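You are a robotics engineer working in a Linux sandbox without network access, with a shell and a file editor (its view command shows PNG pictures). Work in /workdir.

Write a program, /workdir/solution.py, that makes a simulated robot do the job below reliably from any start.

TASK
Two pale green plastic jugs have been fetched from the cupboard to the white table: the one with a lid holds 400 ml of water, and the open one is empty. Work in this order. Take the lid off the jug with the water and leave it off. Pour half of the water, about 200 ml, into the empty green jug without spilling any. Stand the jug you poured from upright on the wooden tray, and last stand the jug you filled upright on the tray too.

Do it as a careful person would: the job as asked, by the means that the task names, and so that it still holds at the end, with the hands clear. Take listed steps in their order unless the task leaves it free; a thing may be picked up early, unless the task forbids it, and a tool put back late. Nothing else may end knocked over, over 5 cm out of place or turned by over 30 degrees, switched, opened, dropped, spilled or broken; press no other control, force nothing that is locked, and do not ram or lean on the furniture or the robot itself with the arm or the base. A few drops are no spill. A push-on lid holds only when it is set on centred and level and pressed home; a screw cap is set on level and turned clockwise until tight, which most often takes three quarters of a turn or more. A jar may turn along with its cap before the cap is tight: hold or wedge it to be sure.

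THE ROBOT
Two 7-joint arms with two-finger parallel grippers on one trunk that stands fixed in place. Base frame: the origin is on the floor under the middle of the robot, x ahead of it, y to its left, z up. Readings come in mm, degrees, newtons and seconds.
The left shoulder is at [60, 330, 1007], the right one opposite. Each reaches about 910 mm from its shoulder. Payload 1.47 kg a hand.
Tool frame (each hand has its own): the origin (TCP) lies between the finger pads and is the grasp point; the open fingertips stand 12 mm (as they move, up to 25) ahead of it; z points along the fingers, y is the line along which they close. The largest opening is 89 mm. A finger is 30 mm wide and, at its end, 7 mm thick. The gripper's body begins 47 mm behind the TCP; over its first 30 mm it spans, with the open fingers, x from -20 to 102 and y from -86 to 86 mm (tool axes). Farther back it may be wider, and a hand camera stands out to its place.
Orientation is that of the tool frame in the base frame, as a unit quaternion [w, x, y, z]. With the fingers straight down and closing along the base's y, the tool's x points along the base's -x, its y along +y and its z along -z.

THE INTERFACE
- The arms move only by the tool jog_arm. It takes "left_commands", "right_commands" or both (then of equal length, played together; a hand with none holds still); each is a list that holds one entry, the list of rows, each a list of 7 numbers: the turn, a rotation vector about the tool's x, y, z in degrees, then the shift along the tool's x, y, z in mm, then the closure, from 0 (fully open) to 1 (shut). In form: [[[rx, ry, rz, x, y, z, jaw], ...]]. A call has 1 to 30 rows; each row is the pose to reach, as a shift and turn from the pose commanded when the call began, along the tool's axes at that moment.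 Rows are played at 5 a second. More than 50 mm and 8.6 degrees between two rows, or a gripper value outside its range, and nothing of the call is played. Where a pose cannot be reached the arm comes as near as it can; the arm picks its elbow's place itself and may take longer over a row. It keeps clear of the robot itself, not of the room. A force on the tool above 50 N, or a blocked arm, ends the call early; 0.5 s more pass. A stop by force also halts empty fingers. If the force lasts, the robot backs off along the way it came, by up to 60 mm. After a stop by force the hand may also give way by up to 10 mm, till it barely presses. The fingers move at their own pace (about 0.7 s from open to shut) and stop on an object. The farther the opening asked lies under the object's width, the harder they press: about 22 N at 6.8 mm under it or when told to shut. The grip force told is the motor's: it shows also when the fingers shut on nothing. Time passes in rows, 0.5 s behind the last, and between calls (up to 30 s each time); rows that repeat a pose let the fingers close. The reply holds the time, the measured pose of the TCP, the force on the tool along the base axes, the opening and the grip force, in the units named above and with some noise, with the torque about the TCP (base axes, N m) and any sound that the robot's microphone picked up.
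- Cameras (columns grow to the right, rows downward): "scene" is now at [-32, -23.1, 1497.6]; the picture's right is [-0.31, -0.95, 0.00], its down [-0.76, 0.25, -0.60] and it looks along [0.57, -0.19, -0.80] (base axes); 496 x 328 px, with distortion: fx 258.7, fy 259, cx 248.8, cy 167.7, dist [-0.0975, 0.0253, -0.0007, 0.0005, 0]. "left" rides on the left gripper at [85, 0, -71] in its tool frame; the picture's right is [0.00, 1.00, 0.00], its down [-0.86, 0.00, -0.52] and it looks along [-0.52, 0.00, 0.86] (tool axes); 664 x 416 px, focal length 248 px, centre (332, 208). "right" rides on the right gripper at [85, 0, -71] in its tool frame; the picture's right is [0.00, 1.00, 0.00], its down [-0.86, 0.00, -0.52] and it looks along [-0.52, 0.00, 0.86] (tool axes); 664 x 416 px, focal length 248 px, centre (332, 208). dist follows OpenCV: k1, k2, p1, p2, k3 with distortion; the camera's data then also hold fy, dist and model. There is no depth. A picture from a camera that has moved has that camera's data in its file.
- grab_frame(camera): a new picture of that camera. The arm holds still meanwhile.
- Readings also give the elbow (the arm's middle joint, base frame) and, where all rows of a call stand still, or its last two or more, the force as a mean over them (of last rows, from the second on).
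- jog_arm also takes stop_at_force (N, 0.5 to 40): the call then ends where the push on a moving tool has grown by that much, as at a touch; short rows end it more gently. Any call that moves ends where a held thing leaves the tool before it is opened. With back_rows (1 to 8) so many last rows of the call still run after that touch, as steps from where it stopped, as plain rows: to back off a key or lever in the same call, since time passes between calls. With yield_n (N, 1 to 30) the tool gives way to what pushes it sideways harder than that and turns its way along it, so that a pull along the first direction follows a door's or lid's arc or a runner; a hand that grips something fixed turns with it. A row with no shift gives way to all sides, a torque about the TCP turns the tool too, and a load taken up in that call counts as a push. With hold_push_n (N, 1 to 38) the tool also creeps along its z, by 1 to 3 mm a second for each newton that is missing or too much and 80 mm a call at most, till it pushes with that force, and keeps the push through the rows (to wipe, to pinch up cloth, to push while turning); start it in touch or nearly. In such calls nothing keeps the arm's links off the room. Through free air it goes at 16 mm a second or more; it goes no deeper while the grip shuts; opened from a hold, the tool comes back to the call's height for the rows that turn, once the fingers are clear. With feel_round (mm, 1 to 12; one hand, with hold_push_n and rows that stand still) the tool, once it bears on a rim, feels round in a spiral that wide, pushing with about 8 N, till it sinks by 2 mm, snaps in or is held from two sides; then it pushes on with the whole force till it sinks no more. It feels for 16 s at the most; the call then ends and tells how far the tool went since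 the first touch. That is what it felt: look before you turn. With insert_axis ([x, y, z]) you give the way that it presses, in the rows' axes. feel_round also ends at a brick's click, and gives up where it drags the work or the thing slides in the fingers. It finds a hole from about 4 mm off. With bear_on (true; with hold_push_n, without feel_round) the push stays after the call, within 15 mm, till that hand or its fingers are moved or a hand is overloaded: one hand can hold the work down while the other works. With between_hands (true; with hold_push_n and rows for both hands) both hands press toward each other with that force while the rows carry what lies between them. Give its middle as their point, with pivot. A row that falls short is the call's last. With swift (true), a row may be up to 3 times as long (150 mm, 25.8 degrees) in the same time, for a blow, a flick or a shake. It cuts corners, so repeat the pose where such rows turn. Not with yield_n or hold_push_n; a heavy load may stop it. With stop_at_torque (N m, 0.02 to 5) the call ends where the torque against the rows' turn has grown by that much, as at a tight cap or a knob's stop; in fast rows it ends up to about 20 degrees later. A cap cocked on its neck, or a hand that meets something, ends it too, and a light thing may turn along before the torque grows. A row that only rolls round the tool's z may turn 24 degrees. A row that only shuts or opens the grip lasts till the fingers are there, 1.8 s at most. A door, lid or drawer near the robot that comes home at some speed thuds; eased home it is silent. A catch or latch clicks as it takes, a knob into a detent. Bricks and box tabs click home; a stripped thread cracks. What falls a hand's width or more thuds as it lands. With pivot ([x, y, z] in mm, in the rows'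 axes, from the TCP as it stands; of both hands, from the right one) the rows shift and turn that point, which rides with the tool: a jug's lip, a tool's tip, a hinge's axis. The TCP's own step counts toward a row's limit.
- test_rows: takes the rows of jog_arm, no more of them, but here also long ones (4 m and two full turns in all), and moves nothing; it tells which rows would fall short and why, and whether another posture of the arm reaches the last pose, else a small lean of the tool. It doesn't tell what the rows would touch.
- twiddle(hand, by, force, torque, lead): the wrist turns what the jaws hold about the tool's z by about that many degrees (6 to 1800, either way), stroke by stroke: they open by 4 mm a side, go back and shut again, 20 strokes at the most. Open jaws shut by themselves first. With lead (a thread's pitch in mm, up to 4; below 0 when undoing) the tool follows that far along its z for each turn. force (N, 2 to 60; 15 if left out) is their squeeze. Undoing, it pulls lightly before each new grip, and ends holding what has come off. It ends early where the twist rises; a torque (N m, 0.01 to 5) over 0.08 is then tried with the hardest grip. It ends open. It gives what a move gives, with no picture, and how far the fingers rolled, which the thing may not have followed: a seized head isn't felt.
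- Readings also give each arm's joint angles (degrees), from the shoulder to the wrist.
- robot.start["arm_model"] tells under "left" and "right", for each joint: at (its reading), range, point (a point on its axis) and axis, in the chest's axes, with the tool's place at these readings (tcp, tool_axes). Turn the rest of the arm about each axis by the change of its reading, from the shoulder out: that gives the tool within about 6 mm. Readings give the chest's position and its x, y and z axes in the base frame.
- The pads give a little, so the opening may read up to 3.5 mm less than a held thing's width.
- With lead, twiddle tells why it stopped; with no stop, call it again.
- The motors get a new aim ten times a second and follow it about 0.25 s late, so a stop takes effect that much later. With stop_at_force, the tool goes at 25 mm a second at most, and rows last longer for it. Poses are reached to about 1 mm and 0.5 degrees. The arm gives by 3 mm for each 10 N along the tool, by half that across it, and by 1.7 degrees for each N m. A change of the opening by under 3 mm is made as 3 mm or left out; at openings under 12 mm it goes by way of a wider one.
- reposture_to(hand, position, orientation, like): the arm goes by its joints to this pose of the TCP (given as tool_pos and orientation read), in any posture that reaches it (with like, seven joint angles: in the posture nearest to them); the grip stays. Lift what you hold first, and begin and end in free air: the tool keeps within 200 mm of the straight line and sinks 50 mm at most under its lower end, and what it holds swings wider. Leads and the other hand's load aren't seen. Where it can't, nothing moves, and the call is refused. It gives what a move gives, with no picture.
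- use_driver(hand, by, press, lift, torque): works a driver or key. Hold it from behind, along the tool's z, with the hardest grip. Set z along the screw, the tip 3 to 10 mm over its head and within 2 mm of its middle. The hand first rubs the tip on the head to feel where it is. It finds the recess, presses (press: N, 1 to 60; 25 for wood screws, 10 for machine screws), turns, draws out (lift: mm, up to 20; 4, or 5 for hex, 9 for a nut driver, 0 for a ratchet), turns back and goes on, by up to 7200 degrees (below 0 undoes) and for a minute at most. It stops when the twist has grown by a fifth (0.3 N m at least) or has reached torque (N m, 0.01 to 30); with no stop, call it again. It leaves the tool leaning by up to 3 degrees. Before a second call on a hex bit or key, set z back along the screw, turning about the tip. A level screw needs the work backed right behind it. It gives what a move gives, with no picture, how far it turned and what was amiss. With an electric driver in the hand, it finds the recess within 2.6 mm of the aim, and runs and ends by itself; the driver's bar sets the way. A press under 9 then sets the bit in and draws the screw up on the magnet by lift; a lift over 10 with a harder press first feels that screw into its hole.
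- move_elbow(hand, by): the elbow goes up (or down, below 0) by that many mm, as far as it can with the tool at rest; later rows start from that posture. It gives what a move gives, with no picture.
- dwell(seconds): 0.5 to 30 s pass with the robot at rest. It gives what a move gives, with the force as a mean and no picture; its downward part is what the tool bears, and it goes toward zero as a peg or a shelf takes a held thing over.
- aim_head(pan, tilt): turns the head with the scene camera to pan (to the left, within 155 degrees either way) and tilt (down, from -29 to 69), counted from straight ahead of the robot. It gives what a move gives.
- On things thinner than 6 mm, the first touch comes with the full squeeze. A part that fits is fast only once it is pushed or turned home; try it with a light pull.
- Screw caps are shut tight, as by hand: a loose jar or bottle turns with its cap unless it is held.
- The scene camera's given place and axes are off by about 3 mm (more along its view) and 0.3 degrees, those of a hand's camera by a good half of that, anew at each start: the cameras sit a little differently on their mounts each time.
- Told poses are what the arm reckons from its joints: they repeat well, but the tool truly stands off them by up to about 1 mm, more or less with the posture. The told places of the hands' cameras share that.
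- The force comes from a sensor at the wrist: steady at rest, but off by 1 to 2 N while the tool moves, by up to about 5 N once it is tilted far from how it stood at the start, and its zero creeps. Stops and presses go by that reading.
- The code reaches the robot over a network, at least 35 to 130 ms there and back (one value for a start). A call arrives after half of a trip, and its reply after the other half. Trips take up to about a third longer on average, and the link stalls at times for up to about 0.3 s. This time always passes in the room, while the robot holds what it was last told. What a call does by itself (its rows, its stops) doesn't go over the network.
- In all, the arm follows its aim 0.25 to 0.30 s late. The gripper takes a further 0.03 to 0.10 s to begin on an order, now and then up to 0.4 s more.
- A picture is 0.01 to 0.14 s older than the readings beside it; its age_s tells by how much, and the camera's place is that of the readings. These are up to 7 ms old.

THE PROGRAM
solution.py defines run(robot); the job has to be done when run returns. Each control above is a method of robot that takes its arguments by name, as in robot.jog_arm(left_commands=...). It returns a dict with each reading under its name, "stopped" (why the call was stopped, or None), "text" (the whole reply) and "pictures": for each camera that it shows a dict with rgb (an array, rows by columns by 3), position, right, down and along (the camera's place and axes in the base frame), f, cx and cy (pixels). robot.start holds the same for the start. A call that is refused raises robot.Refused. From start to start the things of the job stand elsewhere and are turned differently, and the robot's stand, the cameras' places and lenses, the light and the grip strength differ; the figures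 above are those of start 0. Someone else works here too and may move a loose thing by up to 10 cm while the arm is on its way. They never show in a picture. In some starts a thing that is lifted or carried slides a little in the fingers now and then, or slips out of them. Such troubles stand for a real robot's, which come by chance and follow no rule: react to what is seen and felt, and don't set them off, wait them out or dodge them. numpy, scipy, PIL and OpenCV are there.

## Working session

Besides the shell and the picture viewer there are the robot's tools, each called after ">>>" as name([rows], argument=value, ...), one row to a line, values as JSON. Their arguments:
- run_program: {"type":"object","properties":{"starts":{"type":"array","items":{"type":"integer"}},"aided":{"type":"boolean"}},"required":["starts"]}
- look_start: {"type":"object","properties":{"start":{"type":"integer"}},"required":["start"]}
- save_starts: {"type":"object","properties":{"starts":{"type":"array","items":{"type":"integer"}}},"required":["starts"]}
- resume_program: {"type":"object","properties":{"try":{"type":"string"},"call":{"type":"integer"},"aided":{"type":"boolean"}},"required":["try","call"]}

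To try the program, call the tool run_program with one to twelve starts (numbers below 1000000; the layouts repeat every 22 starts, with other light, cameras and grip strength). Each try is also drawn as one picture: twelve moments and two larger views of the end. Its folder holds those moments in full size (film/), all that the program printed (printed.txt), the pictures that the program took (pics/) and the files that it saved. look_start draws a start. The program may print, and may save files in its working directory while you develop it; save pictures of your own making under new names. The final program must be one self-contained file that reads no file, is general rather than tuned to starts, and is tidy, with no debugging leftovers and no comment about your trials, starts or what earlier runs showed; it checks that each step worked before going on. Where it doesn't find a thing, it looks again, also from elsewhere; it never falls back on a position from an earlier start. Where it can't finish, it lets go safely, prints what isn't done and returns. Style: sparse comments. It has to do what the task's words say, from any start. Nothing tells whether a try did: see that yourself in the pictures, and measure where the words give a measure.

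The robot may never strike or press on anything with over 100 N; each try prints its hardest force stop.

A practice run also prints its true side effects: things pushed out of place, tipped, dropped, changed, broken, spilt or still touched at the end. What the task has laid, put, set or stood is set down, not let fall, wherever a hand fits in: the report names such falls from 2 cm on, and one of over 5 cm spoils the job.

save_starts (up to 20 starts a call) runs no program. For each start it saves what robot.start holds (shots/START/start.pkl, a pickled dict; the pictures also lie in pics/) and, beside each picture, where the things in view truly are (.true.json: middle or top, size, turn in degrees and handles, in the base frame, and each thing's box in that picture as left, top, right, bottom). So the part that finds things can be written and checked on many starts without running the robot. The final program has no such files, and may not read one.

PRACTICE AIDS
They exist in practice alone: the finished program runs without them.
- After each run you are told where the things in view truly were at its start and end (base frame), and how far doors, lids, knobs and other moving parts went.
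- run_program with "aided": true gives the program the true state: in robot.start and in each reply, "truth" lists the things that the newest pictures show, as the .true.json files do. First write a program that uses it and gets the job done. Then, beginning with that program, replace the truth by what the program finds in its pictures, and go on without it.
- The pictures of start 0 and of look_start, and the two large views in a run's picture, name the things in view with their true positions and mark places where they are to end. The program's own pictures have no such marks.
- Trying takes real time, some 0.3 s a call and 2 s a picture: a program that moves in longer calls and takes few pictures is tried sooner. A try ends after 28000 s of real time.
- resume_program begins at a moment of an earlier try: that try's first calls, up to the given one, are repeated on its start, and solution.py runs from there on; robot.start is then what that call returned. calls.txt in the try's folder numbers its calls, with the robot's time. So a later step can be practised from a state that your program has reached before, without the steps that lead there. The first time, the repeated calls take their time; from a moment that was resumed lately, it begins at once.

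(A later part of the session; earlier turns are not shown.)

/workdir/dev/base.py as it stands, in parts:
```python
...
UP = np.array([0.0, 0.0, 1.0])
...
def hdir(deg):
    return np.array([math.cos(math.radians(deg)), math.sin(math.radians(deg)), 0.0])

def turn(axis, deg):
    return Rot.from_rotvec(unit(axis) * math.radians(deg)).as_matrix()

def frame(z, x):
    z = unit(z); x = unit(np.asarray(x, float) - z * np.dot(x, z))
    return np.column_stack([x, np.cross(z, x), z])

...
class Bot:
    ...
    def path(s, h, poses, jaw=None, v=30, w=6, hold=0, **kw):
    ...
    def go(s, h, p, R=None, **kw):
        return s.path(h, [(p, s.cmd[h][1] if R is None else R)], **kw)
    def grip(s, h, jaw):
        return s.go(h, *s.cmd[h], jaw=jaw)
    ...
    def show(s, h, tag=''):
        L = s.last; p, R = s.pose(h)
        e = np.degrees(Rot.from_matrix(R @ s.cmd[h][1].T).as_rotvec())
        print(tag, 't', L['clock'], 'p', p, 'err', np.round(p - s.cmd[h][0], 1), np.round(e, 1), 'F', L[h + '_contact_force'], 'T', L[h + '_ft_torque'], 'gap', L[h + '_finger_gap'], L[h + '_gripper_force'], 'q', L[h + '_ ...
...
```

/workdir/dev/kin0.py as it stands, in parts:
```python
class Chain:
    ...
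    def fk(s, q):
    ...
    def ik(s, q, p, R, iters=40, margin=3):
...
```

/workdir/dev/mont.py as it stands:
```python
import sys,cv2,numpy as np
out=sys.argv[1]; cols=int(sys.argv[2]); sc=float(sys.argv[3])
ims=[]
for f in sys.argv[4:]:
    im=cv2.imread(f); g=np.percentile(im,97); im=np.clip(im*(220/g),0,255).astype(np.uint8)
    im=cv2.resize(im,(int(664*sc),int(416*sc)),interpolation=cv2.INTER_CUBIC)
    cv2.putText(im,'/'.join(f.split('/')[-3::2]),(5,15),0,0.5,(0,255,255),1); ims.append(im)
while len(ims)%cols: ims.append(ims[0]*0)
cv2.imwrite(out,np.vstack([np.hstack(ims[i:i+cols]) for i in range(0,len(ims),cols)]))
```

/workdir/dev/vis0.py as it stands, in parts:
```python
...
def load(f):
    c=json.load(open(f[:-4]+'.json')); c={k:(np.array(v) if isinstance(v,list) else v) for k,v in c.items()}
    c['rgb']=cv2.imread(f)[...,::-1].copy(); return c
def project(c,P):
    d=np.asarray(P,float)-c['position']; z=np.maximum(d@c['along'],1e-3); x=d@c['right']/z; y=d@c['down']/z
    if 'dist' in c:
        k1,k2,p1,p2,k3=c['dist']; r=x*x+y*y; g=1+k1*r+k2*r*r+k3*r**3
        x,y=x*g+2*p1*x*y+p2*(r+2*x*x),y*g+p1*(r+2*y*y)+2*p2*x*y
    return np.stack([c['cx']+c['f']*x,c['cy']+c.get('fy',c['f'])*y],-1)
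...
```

View /workdir/pics/z.png

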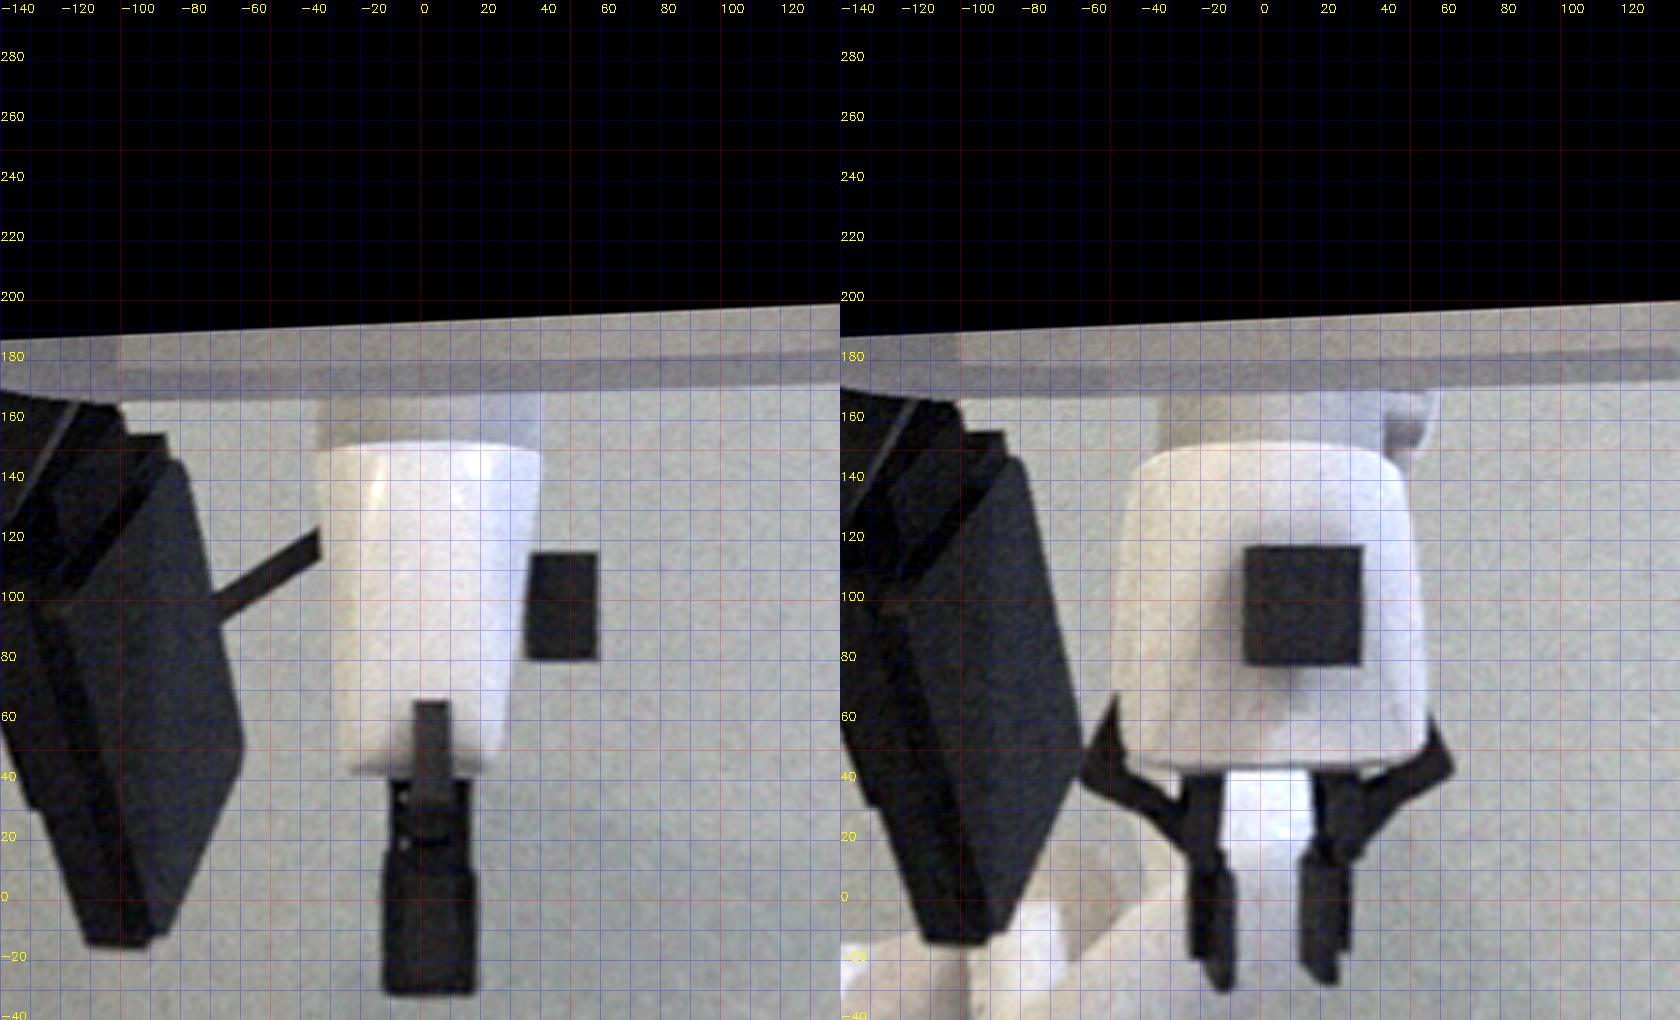

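```bash
cd /workdir; cat > dev/t1.py <<'EOF'
exec(open('dev/base.py').read()); exec(open('dev/kin0.py').read())
import pickle,re,sys
np.set_printoptions(precision=1,suppress=True,linewidth=150)
s=pickle.load(open(f'shots/7/start.pkl','rb'))
def follow(c,q0,q1,n=30):
    (P0,P1),(R0,R1)=c.fk(np.array([q0,q1]))[:2]; rv=Rot.from_matrix(R0.T@R1).as_rotvec(); q=np.array([q0])
    for i in range(1,n+1): q,e=c.ik(q,P0+(P1-P0)*i/n,R0@Rot.from_rotvec(rv*i/n).as_matrix(),margin=0)
    print(np.array(q0),'\n  pred',q[0],'\n  true',np.array(q1))
R=Chain(s,'right');L=Chain(s,'left')
follow(R,[96.8,-26.6,-73.2,109.0,-25.6,80.3,114.3],[104.0,-26.7,-87.6,123.6,-30.5,61.4,116.6])
follow(R,[103.3,-26.1,-86.8,123.3,-29.9,61.7,-59.7],[100.5,-10.5,-88.4,124.6,-12.6,56.3,-16.8])
follow(R,[99.6, -26.5, -81.1, 120.1, -28.5, 67.0, 115.7],[140.6, -14.9, -112.6, 143.7, -26.0, 33.1, 133.3])
follow(L,[29.3, 36.7, 34.5, 103.8, -126.4, 22.3, 116.4],[33.2, 50.6, 32.3, 88.5, -125.1, 22.1, 109.7])
follow(L,[40.6, -15.2, 6.6, 103.9, 1.7, 91.2, -133.0],[30.9, -13.1, -10.8, 108.6, -2.5, 84.2, -159.5])
follow(R,[94.0, -57.2, -100.7, 117.1, -13.9, 62.8, -95.6],[102.5, -24.4, -98.6, 126.5, -30.6, 53.9, -73.7])
EOF
python3 dev/t1.py
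```

```text
[ 96.8 -26.6 -73.2 109.  -25.6  80.3 114.3] 
  pred [104.  -27.  -87.5 123.6 -30.8  61.5 116.8] 
  true [104.  -26.7 -87.6 123.6 -30.5  61.4 116.6]
[103.3 -26.1 -86.8 123.3 -29.9  61.7 -59.7] 
  pred [100.6 -11.1 -88.4 124.6 -13.3  56.4 -16.2] 
  true [100.5 -10.5 -88.4 124.6 -12.6  56.3 -16.8]
[ 99.6 -26.5 -81.1 120.1 -28.5  67.  115.7] 
  pred [ 134.7  -20.3 -107.2  142.9  -34.7   35.9  139.6] 
  true [ 140.6  -14.9 -112.6  143.7  -26.    33.1  133.3]
[  29.3   36.7   34.5  103.8 -126.4   22.3  116.4] 
  pred [  33.4   50.5   32.    88.5 -125.1   21.9  109.9] 
  true [  33.2   50.6   32.3   88.5 -125.1   22.1  109.7]
[  40.6  -15.2    6.6  103.9    1.7   91.2 -133. ] 
  pred [  31.1  -13.1  -10.9  108.6   -2.5   84.2 -159.5] 
  true [  30.9  -13.1  -10.8  108.6   -2.5   84.2 -159.5]
[  94.   -57.2 -100.7  117.1  -13.9   62.8  -95.6] 
  pred [102.5 -24.3 -98.6 126.5 -30.5  53.8 -73.8] 
  true [102.5 -24.4 -98.6 126.5 -30.6  53.9 -73.7]
```

```bash
cd /workdir; cat > dev/e6.py <<'EOF'
def run(robot):
    print('arm_model' in robot.start)
    b = Bot(robot); L, H = 'left', 'right'
    def w(t=4, h=L):
        b.last = robot.dwell(seconds=t); return b.last[h + '_mean force']
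    print('lid', w(6, H))
    b.go(H, [600, -380, 1020]); b.go(H, [600, -380, 785]); b.go(H, [600, -380, 760], stop_at_force=2, v=5); b.grip(H, 0.5); b.go(H, [600, -380, 1020]); print('none', w(6, H))
    b.go(H, [640, -330, 960], frame([-0.1, 0.5, -1], [-0.3, -1, 0]) if 0 else frame([-0.45, 0.75, -0.5], UP)); b.show(H)
    d = hdir(-139); u = -d; t = np.cross(UP, u)
    cA = np.array([512.5, -261.5, 710]); cB = np.array([524.5, -17.8, 710])
    p0, R0 = b.cmd[L]; lip0 = cA + 57 * u + 173 * UP
    def pose(lip, th):
        Q = turn(t, th); return lip + Q @ (p0 - lip0), Q @ R0
    def at(th):
        return pose(cB - 15 * u + UP * (173 + 10 + 38 * math.tan(math.radians(90 - max(th, 45)))), th)
    b.path(L, [pose(lip0 + 50 * UP, 0)], v=5); print('up', w(6)); b.show(L)
    b.path(L, [pose(cB - 90 * u + UP * 230, 0)], v=12); print('up', w(6)); b.show(L)
    b.path(L, [pose(cB - 90 * u + UP * 230 + (75 * u) * k / 10, 4.5 * k) for k in range(1, 11)] + [at(45)], w=2.5, v=10); print(45, w()); b.show(L)
    for th in [52, 56, 58, 60, 62, 64, 66, 68, 70, 72]:
        b.path(L, [at(th)], w=0.7); f1 = w(2); f2 = w(2); print(th, f1, f2, b.last['left_ft_torque'], b.last.get('sound'))
        if th in (62, 66, 72):
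            b.last = robot.grab_frame(camera=H); print('   ', [(t['name'], t['centre'], t['yaw'], t['tilt']) for t in b.last['truth'] if 'jug' == t['name']])
    b.path(L, [at(k) for k in range(70, 44, -5)], w=2); print(45, w()); b.show(L)
    b.path(L, [pose(cB - 90 * u + UP * 230 + (75 * u) * k / 10, 4.5 * k) for k in range(10, -1, -1)], w=2.5, v=10); print('up', w(6)); b.show(L)
    b.last = robot.grab_frame(camera=H); print('   ', [(t['name'], t['centre'], t['yaw'], t['tilt']) for t in b.last['truth'] if 'jug' == t['name']])
EOF
cat dev/base.py dev/kin0.py dev/e6.py > solution.py
```

```text
(no output)
```

>>> resume_program(try="007_start7", call=42, aided=true)

```text
start 7: the program ran to its end; ended at 210 s after 52 calls; force stops 0; side effects: jug is still touched; picture: runs/010_start7/film.png
truly, at the start (base frame, mm): jug middle [510.0, -275.0, 797.0], turned 6.0 degrees; jug middle [513.0, -2.0, 797.0], turned -144.0 degrees; tray top [770.0, -117.0, 719.0], turned -90.0 degrees; jug lid middle [508.0, -256.0, 882.0], turned 6.0 degrees
truly, at the end (base frame, mm): jug middle [400.0, -127.0, 853.0], turned -50.0 degrees; jug middle [513.0, -2.0, 797.0], turned -144.0 degrees; tray top [770.0, -117.0, 719.0], turned -90.0 degrees; jug lid middle [600.0, -378.0, 736.0], turned -50.0 degrees; wooden tray middle [770.0, -117.0, 741.0], turned -90.0 degrees; plastic cup middle [990.0, -227.0, 760.0], turned -50.0 degrees; plastic cup middle [1010.0, -327.0, 760.0], turned -90.0 degrees
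True
lid [-0.21, -0.21, -0.61]
STOP stopped in row 4 (right hand): the force on the tool changed by as much as was asked; the commanded pose now lies on the row's line, as far along as the tool got
none [-0.1, -0.25, 0.22]
 t 94.2 p [ 636.  -333.2  963.2] err [-4.  -3.2  3.2] [-3.7  0.8 -4.5] F [-0.6, -0.2, 0.2] T [-0.02, -0.06, -0.07] gap 44.4 0.0 q [149.3, -74.8, -115.1, 27.3, -7.5, 119.8, -104.7]
up [1.06, 0.38, -4.52]
 t 103.4 p [ 432.6 -310.5  879.4] err [ 0.   0.1 -0.8] [-0.   0.  -0.1] F [1.1, 0.3, -4.6] T [-0.23, 0.49, -0.11] gap 8.8 27.1 q [32.4, 44.7, 32.6, 90.4, -115.0, 20.3, 101.0]
up [0.91, 0.25, -4.84]
 t 113.6 p [ 333.5 -163.4  886.9] err [-0.2 -0.1 -0.3] [-0.   0.  -0.1] F [1.0, 0.3, -5.0] T [-0.28, 0.46, -0.11] gap 8.8 28.1 q [18.0, 14.5, 43.0, 128.8, -136.5, 20.8, 135.7]
45 [1.23, 0.1, -4.7]
 t 123.4 p [ 395.  -109.9  998.9] err [-0.1  0.  -0.5] [-0.2 -0.1 -0.2] F [1.1, 0.0, -4.7] T [0.0, 0.2, -0.15] gap 8.8 28.2 q [-39.1, 48.4, 86.4, 122.7, -150.0, -1.1, 144.9]
52 [0.9, 0.01, -4.33] [0.88, -0.04, -4.36] [0.09, 0.15, -0.11] None
56 [1.19, -0.32, -4.64] [1.18, -0.31, -4.64] [0.07, 0.13, -0.18] None
58 [1.11, 0.08, -4.77] [1.14, 0.06, -4.73] [0.01, 0.09, -0.15] None
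60 [0.96, -0.26, -4.62] [0.92, -0.25, -4.57] [0.09, 0.09, -0.16] None
62 [0.67, 0.31, -4.94] [0.66, 0.34, -4.92] [-0.01, 0.05, -0.11] None
    [('jug', [429.0, -101.0, 939.0], -49.0, 61), ('jug', [513.0, -2.0, 797.0], -144.0, 0)]
64 [1.01, -0.01, -4.84] [1.0, -0.03, -4.81] [0.09, 0.07, -0.16] None
66 [1.15, 0.52, -4.91] [1.16, 0.49, -4.79] [0.01, 0.05, -0.17] None
    [('jug', [431.0, -100.0, 944.0], -49.0, 65), ('jug', [513.0, -2.0, 797.0], -144.0, 0)]
68 [1.47, -0.21, -4.46] [1.42, -0.22, -4.31] [0.02, 0.03, -0.2] None
70 [1.26, 0.28, -3.73] [1.28, 0.28, -3.59] [0.07, 0.04, -0.23] None
72 [1.05, 0.09, -3.2] [1.01, 0.11, -3.04] [0.06, 0.01, -0.13] None
    [('jug', [434.0, -97.0, 951.0], -49.0, 71), ('jug', [513.0, -2.0, 797.0], -144.0, 0)]
45 [1.04, -0.33, -2.75]
 t 197.9 p [ 395.9 -109.1  998.9] err [ 0.8  0.8 -0.5] [ 0.1 -0.2 -0.2] F [1.1, -0.4, -2.7] T [0.05, 0.16, -0.15] gap 8.8 27.5 q [-39.5, 49.4, 85.9, 123.5, -144.4, -0.7, 138.0]
up [0.84, 0.24, -3.09]
 t 209.5 p [ 334.6 -162.8  886.9] err [ 0.9  0.5 -0.3] [ 0.  -0.  -0.1] F [0.8, 0.2, -3.2] T [-0.19, 0.32, -0.1] gap 8.8 28.1 q [-4.9, 24.5, 67.1, 131.2, -132.5, 29.1, 122.5]
    [('jug', [400.0, -127.0, 853.0], -50.0, 1), ('jug', [513.0, -2.0, 797.0], -144.0, 0)]
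```

```bash
cd /workdir; cat > dev/e7.py <<'EOF'
def run(robot):
    b = Bot(robot); L, H = 'left', 'right'
    np.set_printoptions(precision=2, suppress=True, linewidth=200)
    p0, R0 = b.cmd[H]
    b.go(H, [500, -400, 1050], frame(-UP, [1, 0, 0])); p0, R0 = b.cmd[H]
    for amp in (0, 1, 3, 8, 20):
        f = []
        for k in range(14):
            b.path(H, [(p0 + [amp, 0, 0], R0), (p0, R0)], v=10)
            b.last = robot.dwell(seconds=0.5); f.append(b.last[H + '_mean force'])
        f = np.array(f); print(amp, b.last['clock'], f[:, 2], f.mean(0), f.std(0))
    f = []
    for k in range(14):
        b.path(H, [(p0 + [8 * (k % 2), 0, 0], R0)], hold=3); f.append(b.last[H + '_mean force'])
    f = np.array(f); print('rows', b.last['clock'], f[:, 2], f.mean(0), f.std(0))
    f = []
    for k in range(10):
        b.last = robot.dwell(seconds=15); f.append(b.last[H + '_mean force'])
    f = np.array(f); print('creep', b.last['clock'], f.T)
EOF
cat dev/base.py dev/kin0.py dev/e7.py > solution.py; tail -1 runs/010_start7/calls.txt; python3 dev/mont.py pics/z.png 2 1.2 $(ls runs/010_start7/pics/*right.png | tail -4)
```

```text
94 209.6 s grab_frame
```

>>> run_program(starts=[7], aided=true)

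```text
start 7: the program ran to its end; ended at 334 s after 165 calls; force stops 0; side effects: none; picture: runs/011_start7/film.png
truly, at the start (base frame, mm): jug middle [510.0, -275.0, 797.0], turned 6.0 degrees; jug middle [513.0, -2.0, 797.0], turned -144.0 degrees; tray top [770.0, -117.0, 719.0], turned -90.0 degrees; jug lid middle [508.0, -256.0, 882.0], turned 6.0 degrees
truly, at the end (base frame, mm): jug middle [510.0, -275.0, 797.0], turned 6.0 degrees; jug middle [513.0, -2.0, 797.0], turned -144.0 degrees; tray top [770.0, -117.0, 719.0], turned -90.0 degrees; jug lid middle [508.0, -256.0, 882.0], turned 6.0 degrees
0 36.0 [-0.4  -0.38 -0.39 -0.41 -0.42 -0.42 -0.42 -0.4  -0.41 -0.38 -0.4  -0.38 -0.41 -0.42] [-0.44  0.26 -0.4 ] [0.07 0.02 0.01]
1 65.2 [-0.4  -0.4  -0.38 -0.38 -0.39 -0.42 -0.46 -0.44 -0.43 -0.45 -0.44 -0.44 -0.43 -0.41] [-0.48  0.13 -0.42] [0.02 0.02 0.03]
3 94.5 [ 0.02 -0.07 -0.29 -0.15 -0.28 -0.18 -0.02  0.07 -0.44 -0.05 -0.17 -0.23  0.13  0.16] [-0.13 -0.18 -0.11] [0.15 0.13 0.17]
8 123.8 [ 0.15  0.11 -0.08  0.09  0.08 -0.22 -0.2  -0.1  -0.29  0.01  0.12  0.33  0.08 -0.2 ] [-0.18 -0.2  -0.01] [0.19 0.17 0.17]
20 158.7 [ 0.04  0.26  0.    0.21 -0.01 -0.21  0.54 -0.01  0.28  0.06  0.17  0.1   0.01 -0.3 ] [-0.12 -0.16  0.08] [0.21 0.16 0.2 ]
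rows 178.5 [-0.32 -0.03  0.24  0.07 -0.09  0.04  0.13 -0.01 -0.05 -0.53 -0.07 -0.03 -0.06 -0.07] [-0.08 -0.02 -0.06] [0.16 0.18 0.18]
creep 334.2 [[ 0.01  0.07  0.13  0.13  0.08  0.06  0.06  0.14  0.18  0.21]
 [ 0.14  0.15  0.12  0.08  0.07  0.06  0.05  0.06  0.04  0.13]
 [-0.09 -0.04  0.02  0.07  0.05  0.1   0.1   0.07  0.04 -0.05]]
```

View /workdir/pics/z.png

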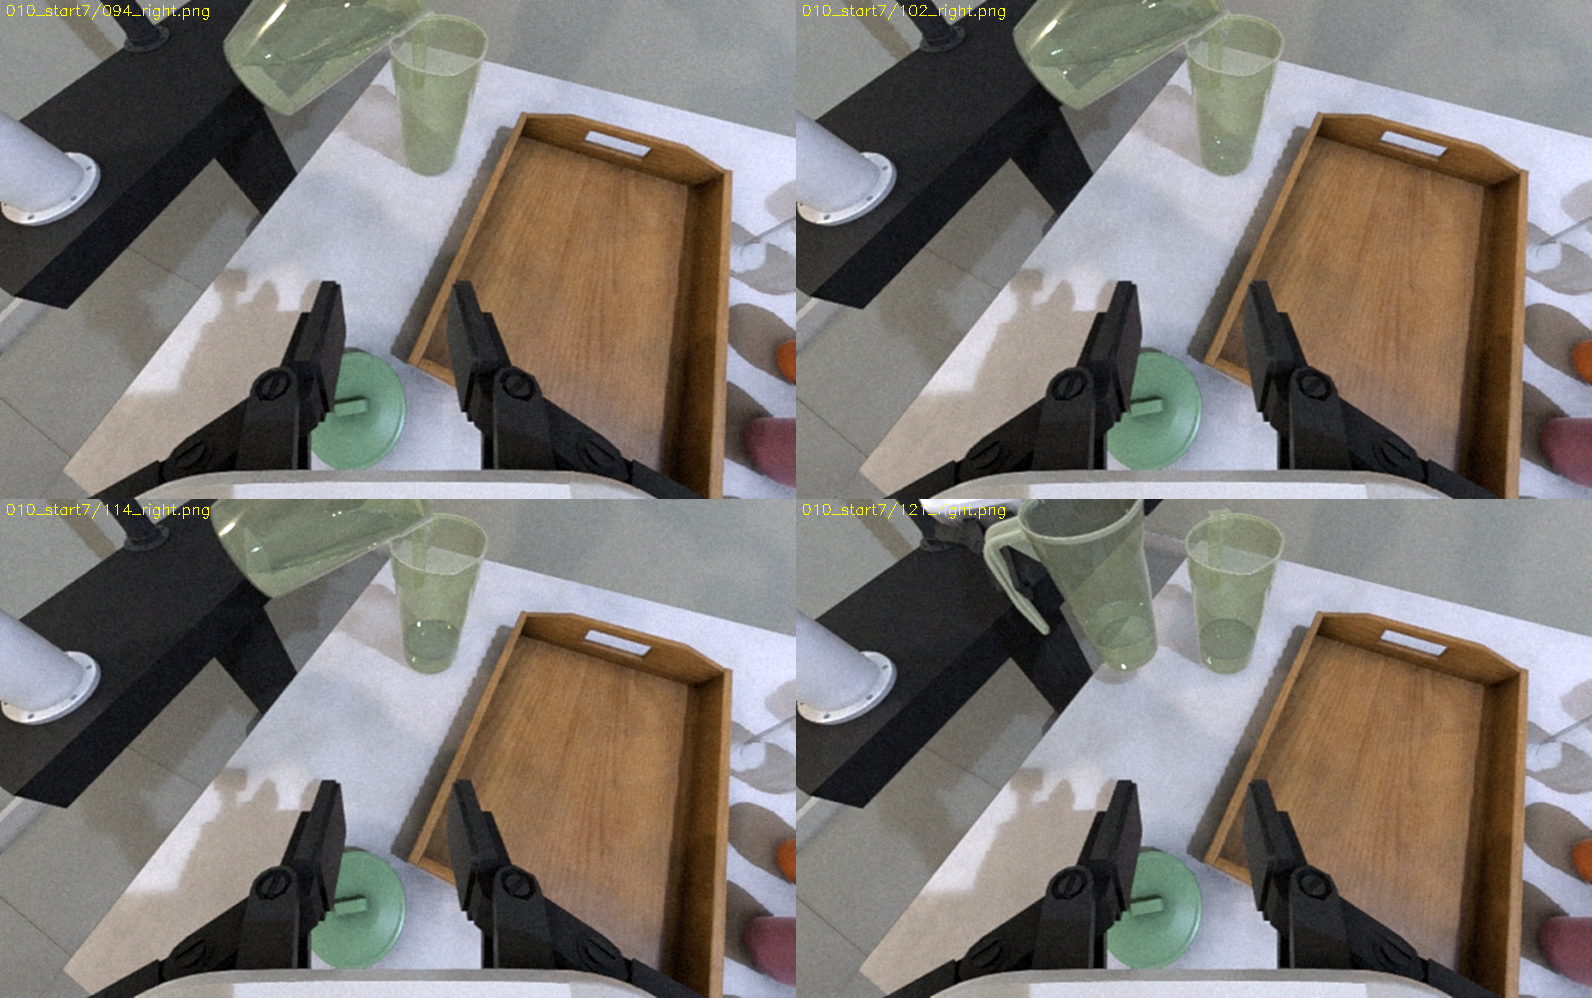

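```bash
cd /workdir; cat > dev/t2.py <<'EOF'
exec(open('dev/vis0.py').read())
import pickle
def feats(rgb):
    f=cv2.GaussianBlur(rgb.astype(np.float32),(0,0),1.0); l=np.log(f+4)
    g=l[...,1]-0.55*l[...,0]-0.45*l[...,2]; w=l[...,0]-l[...,2]
    m=f.mean(2)>np.percentile(f.mean(2),60)
    return g-np.median(g[m]), w-np.median(w[m])
ims=[load('runs/003_start7/pics/031_right.png')['rgb'],load('runs/007_start7/pics/015_left.png')['rgb']]
for i,c in [(6,'scene'),(4,'right'),(17,'left'),(14,'right')]:
    ims.append(cv2.resize(pickle.load(open(f'shots/{i}/start.pkl','rb'))['pictures'][c]['rgb'],(664,416)))
out=[]
for im in ims:
    g,w=feats(im); out.append(np.hstack([np.clip(im*1.4,0,255).astype(np.uint8)[...,::-1],cv2.applyColorMap(np.clip((g+0.05)*800,0,255).astype(np.uint8),cv2.COLORMAP_TURBO)]))
o=np.vstack([np.hstack(out[i:i+2]) for i in (0,2,4)])
cv2.imwrite('pics/z.png',cv2.resize(o,None,fx=0.72,fy=0.72,interpolation=cv2.INTER_AREA))
EOF
python3 dev/t2.py
```

```text
(no output)
```

View /workdir/pics/z.png

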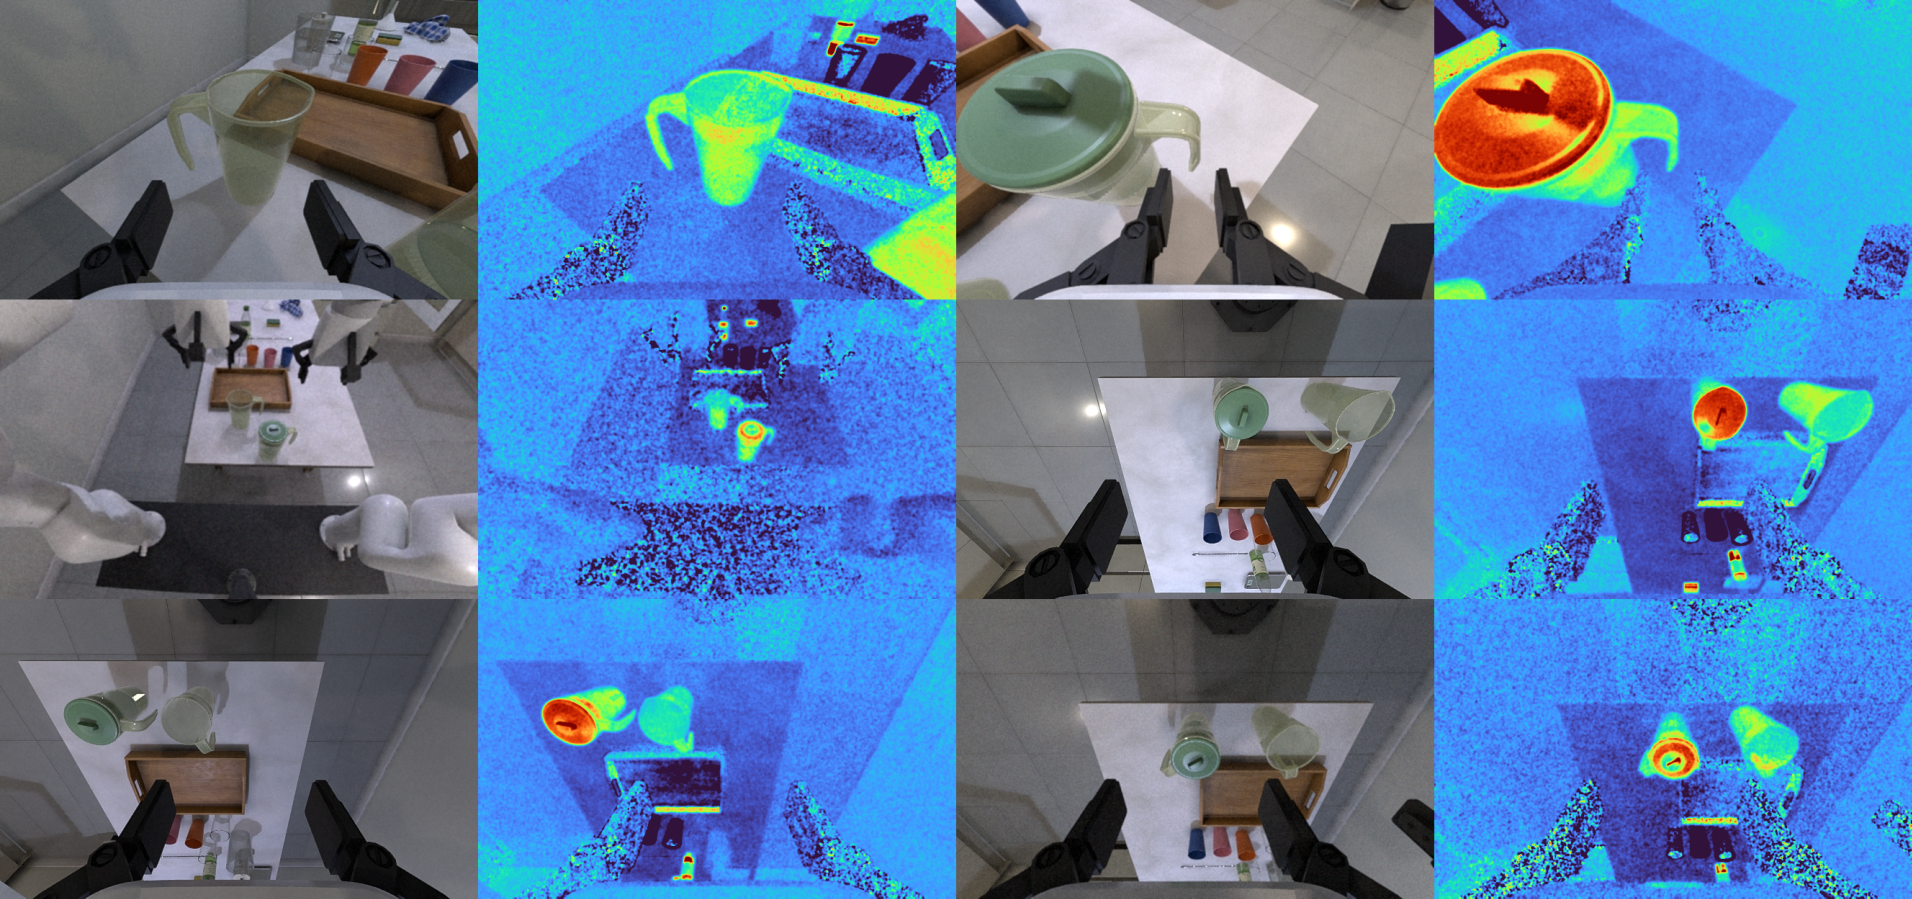

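```bash
cd /workdir; cat > dev/t2.py <<'EOF'
exec(open('dev/vis0.py').read())
import pickle
def feats(rgb):
    f=cv2.GaussianBlur(rgb.astype(np.float32),(0,0),1.0); v=f.mean(2)
    m=(v>np.percentile(v,85))&(v<250)
    f=f/np.median(f[m],0); v=f.mean(2)
    return (f[...,1]-0.52*f[...,0]-0.48*f[...,2])/(0.5*v+0.5), (f[...,0]-f[...,2])/(v+0.15)
ims=[load('runs/003_start7/pics/031_right.png')['rgb'],load('runs/007_start7/pics/015_left.png')['rgb']]
for i,c in [(6,'scene'),(4,'right'),(17,'left'),(14,'right')]:
    ims.append(cv2.resize(pickle.load(open(f'shots/{i}/start.pkl','rb'))['pictures'][c]['rgb'],(664,416)))
out=[]
for im in ims:
    g,w=feats(im); out.append(cv2.applyColorMap(np.clip((g+0.05)*1000,0,255).astype(np.uint8),cv2.COLORMAP_TURBO))
o=np.vstack([np.hstack(out[i:i+3]) for i in (0,3)])
o=cv2.resize(o,None,fx=0.9,fy=0.9,interpolation=cv2.INTER_AREA)
a=np.linspace(0,2*np.pi,60)
def draw(c,ctr,d,crop):
    S=3; im=cv2.resize(np.clip(c['rgb']*1.6,0,255).astype(np.uint8)[...,::-1],None,fx=S,fy=S,interpolation=cv2.INTER_CUBIC)
    def pl(P,col=(0,0,255)): cv2.polylines(im,[np.int32(project(c,P)*S*16)],False,col,1,cv2.LINE_AA,4)
    for r,z in [(41,1),(44,50),(47,100),(50,150),(53,171.5)]: pl(ctr+np.c_[r*np.cos(a),r*np.sin(a),0*a+z])
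    t=np.cross(UP,d)
    H=[(50,165,13),(72,165,13),(84,163,12.7),(92,156,12.4),(96,144,12),(97,115,10.5),(96,90,9.3),(93,70,8),(89,53,6.5),(84,53,6.5),(86,75,8),(87,100,10),(87,135,11.5),(84,150,12.3),(76,156,12.7),(66,155,13),(50,135,13)]
    for s in (-1,1): pl(np.array([ctr+r*d+z*UP+s*w*t for r,z,w in H]),(255,0,0))
    T=np.array([770,-117,710.])
    for hx,hy,z in [(140,200,0),(140,200,45),(130,190,9)]: pl(T+np.array([[-hx,-hy,z],[hx,-hy,z],[hx,hy,z],[-hx,hy,z],[-hx,-hy,z]]),(0,255,255))
    return im[crop[1]*S:crop[1]*S+750,crop[0]*S:crop[0]*S+896]
dB=hdir(-144-90); cB=np.array([513,-2,710.])-19.5*dB
D='runs/003_start7/pics/'
cv2.imwrite('pics/z.png',np.vstack([o,np.hstack([draw(load(D+'025_right.png'),cB,dB,(220,70)),draw(load(D+'031_right.png'),cB,dB,(220,70))]).copy()[:,:o.shape[1]] if o.shape[1]<=1792 else None]) if o.shape[1]<=1792 else np.vstack([o[:,:1792],np.hstack([draw(load(D+'025_right.png'),cB,dB,(220,70)),draw(load(D+'031_right.png'),cB,dB,(220,70))])]))
EOF
python3 dev/t2.py
```

```text
(no output)
```

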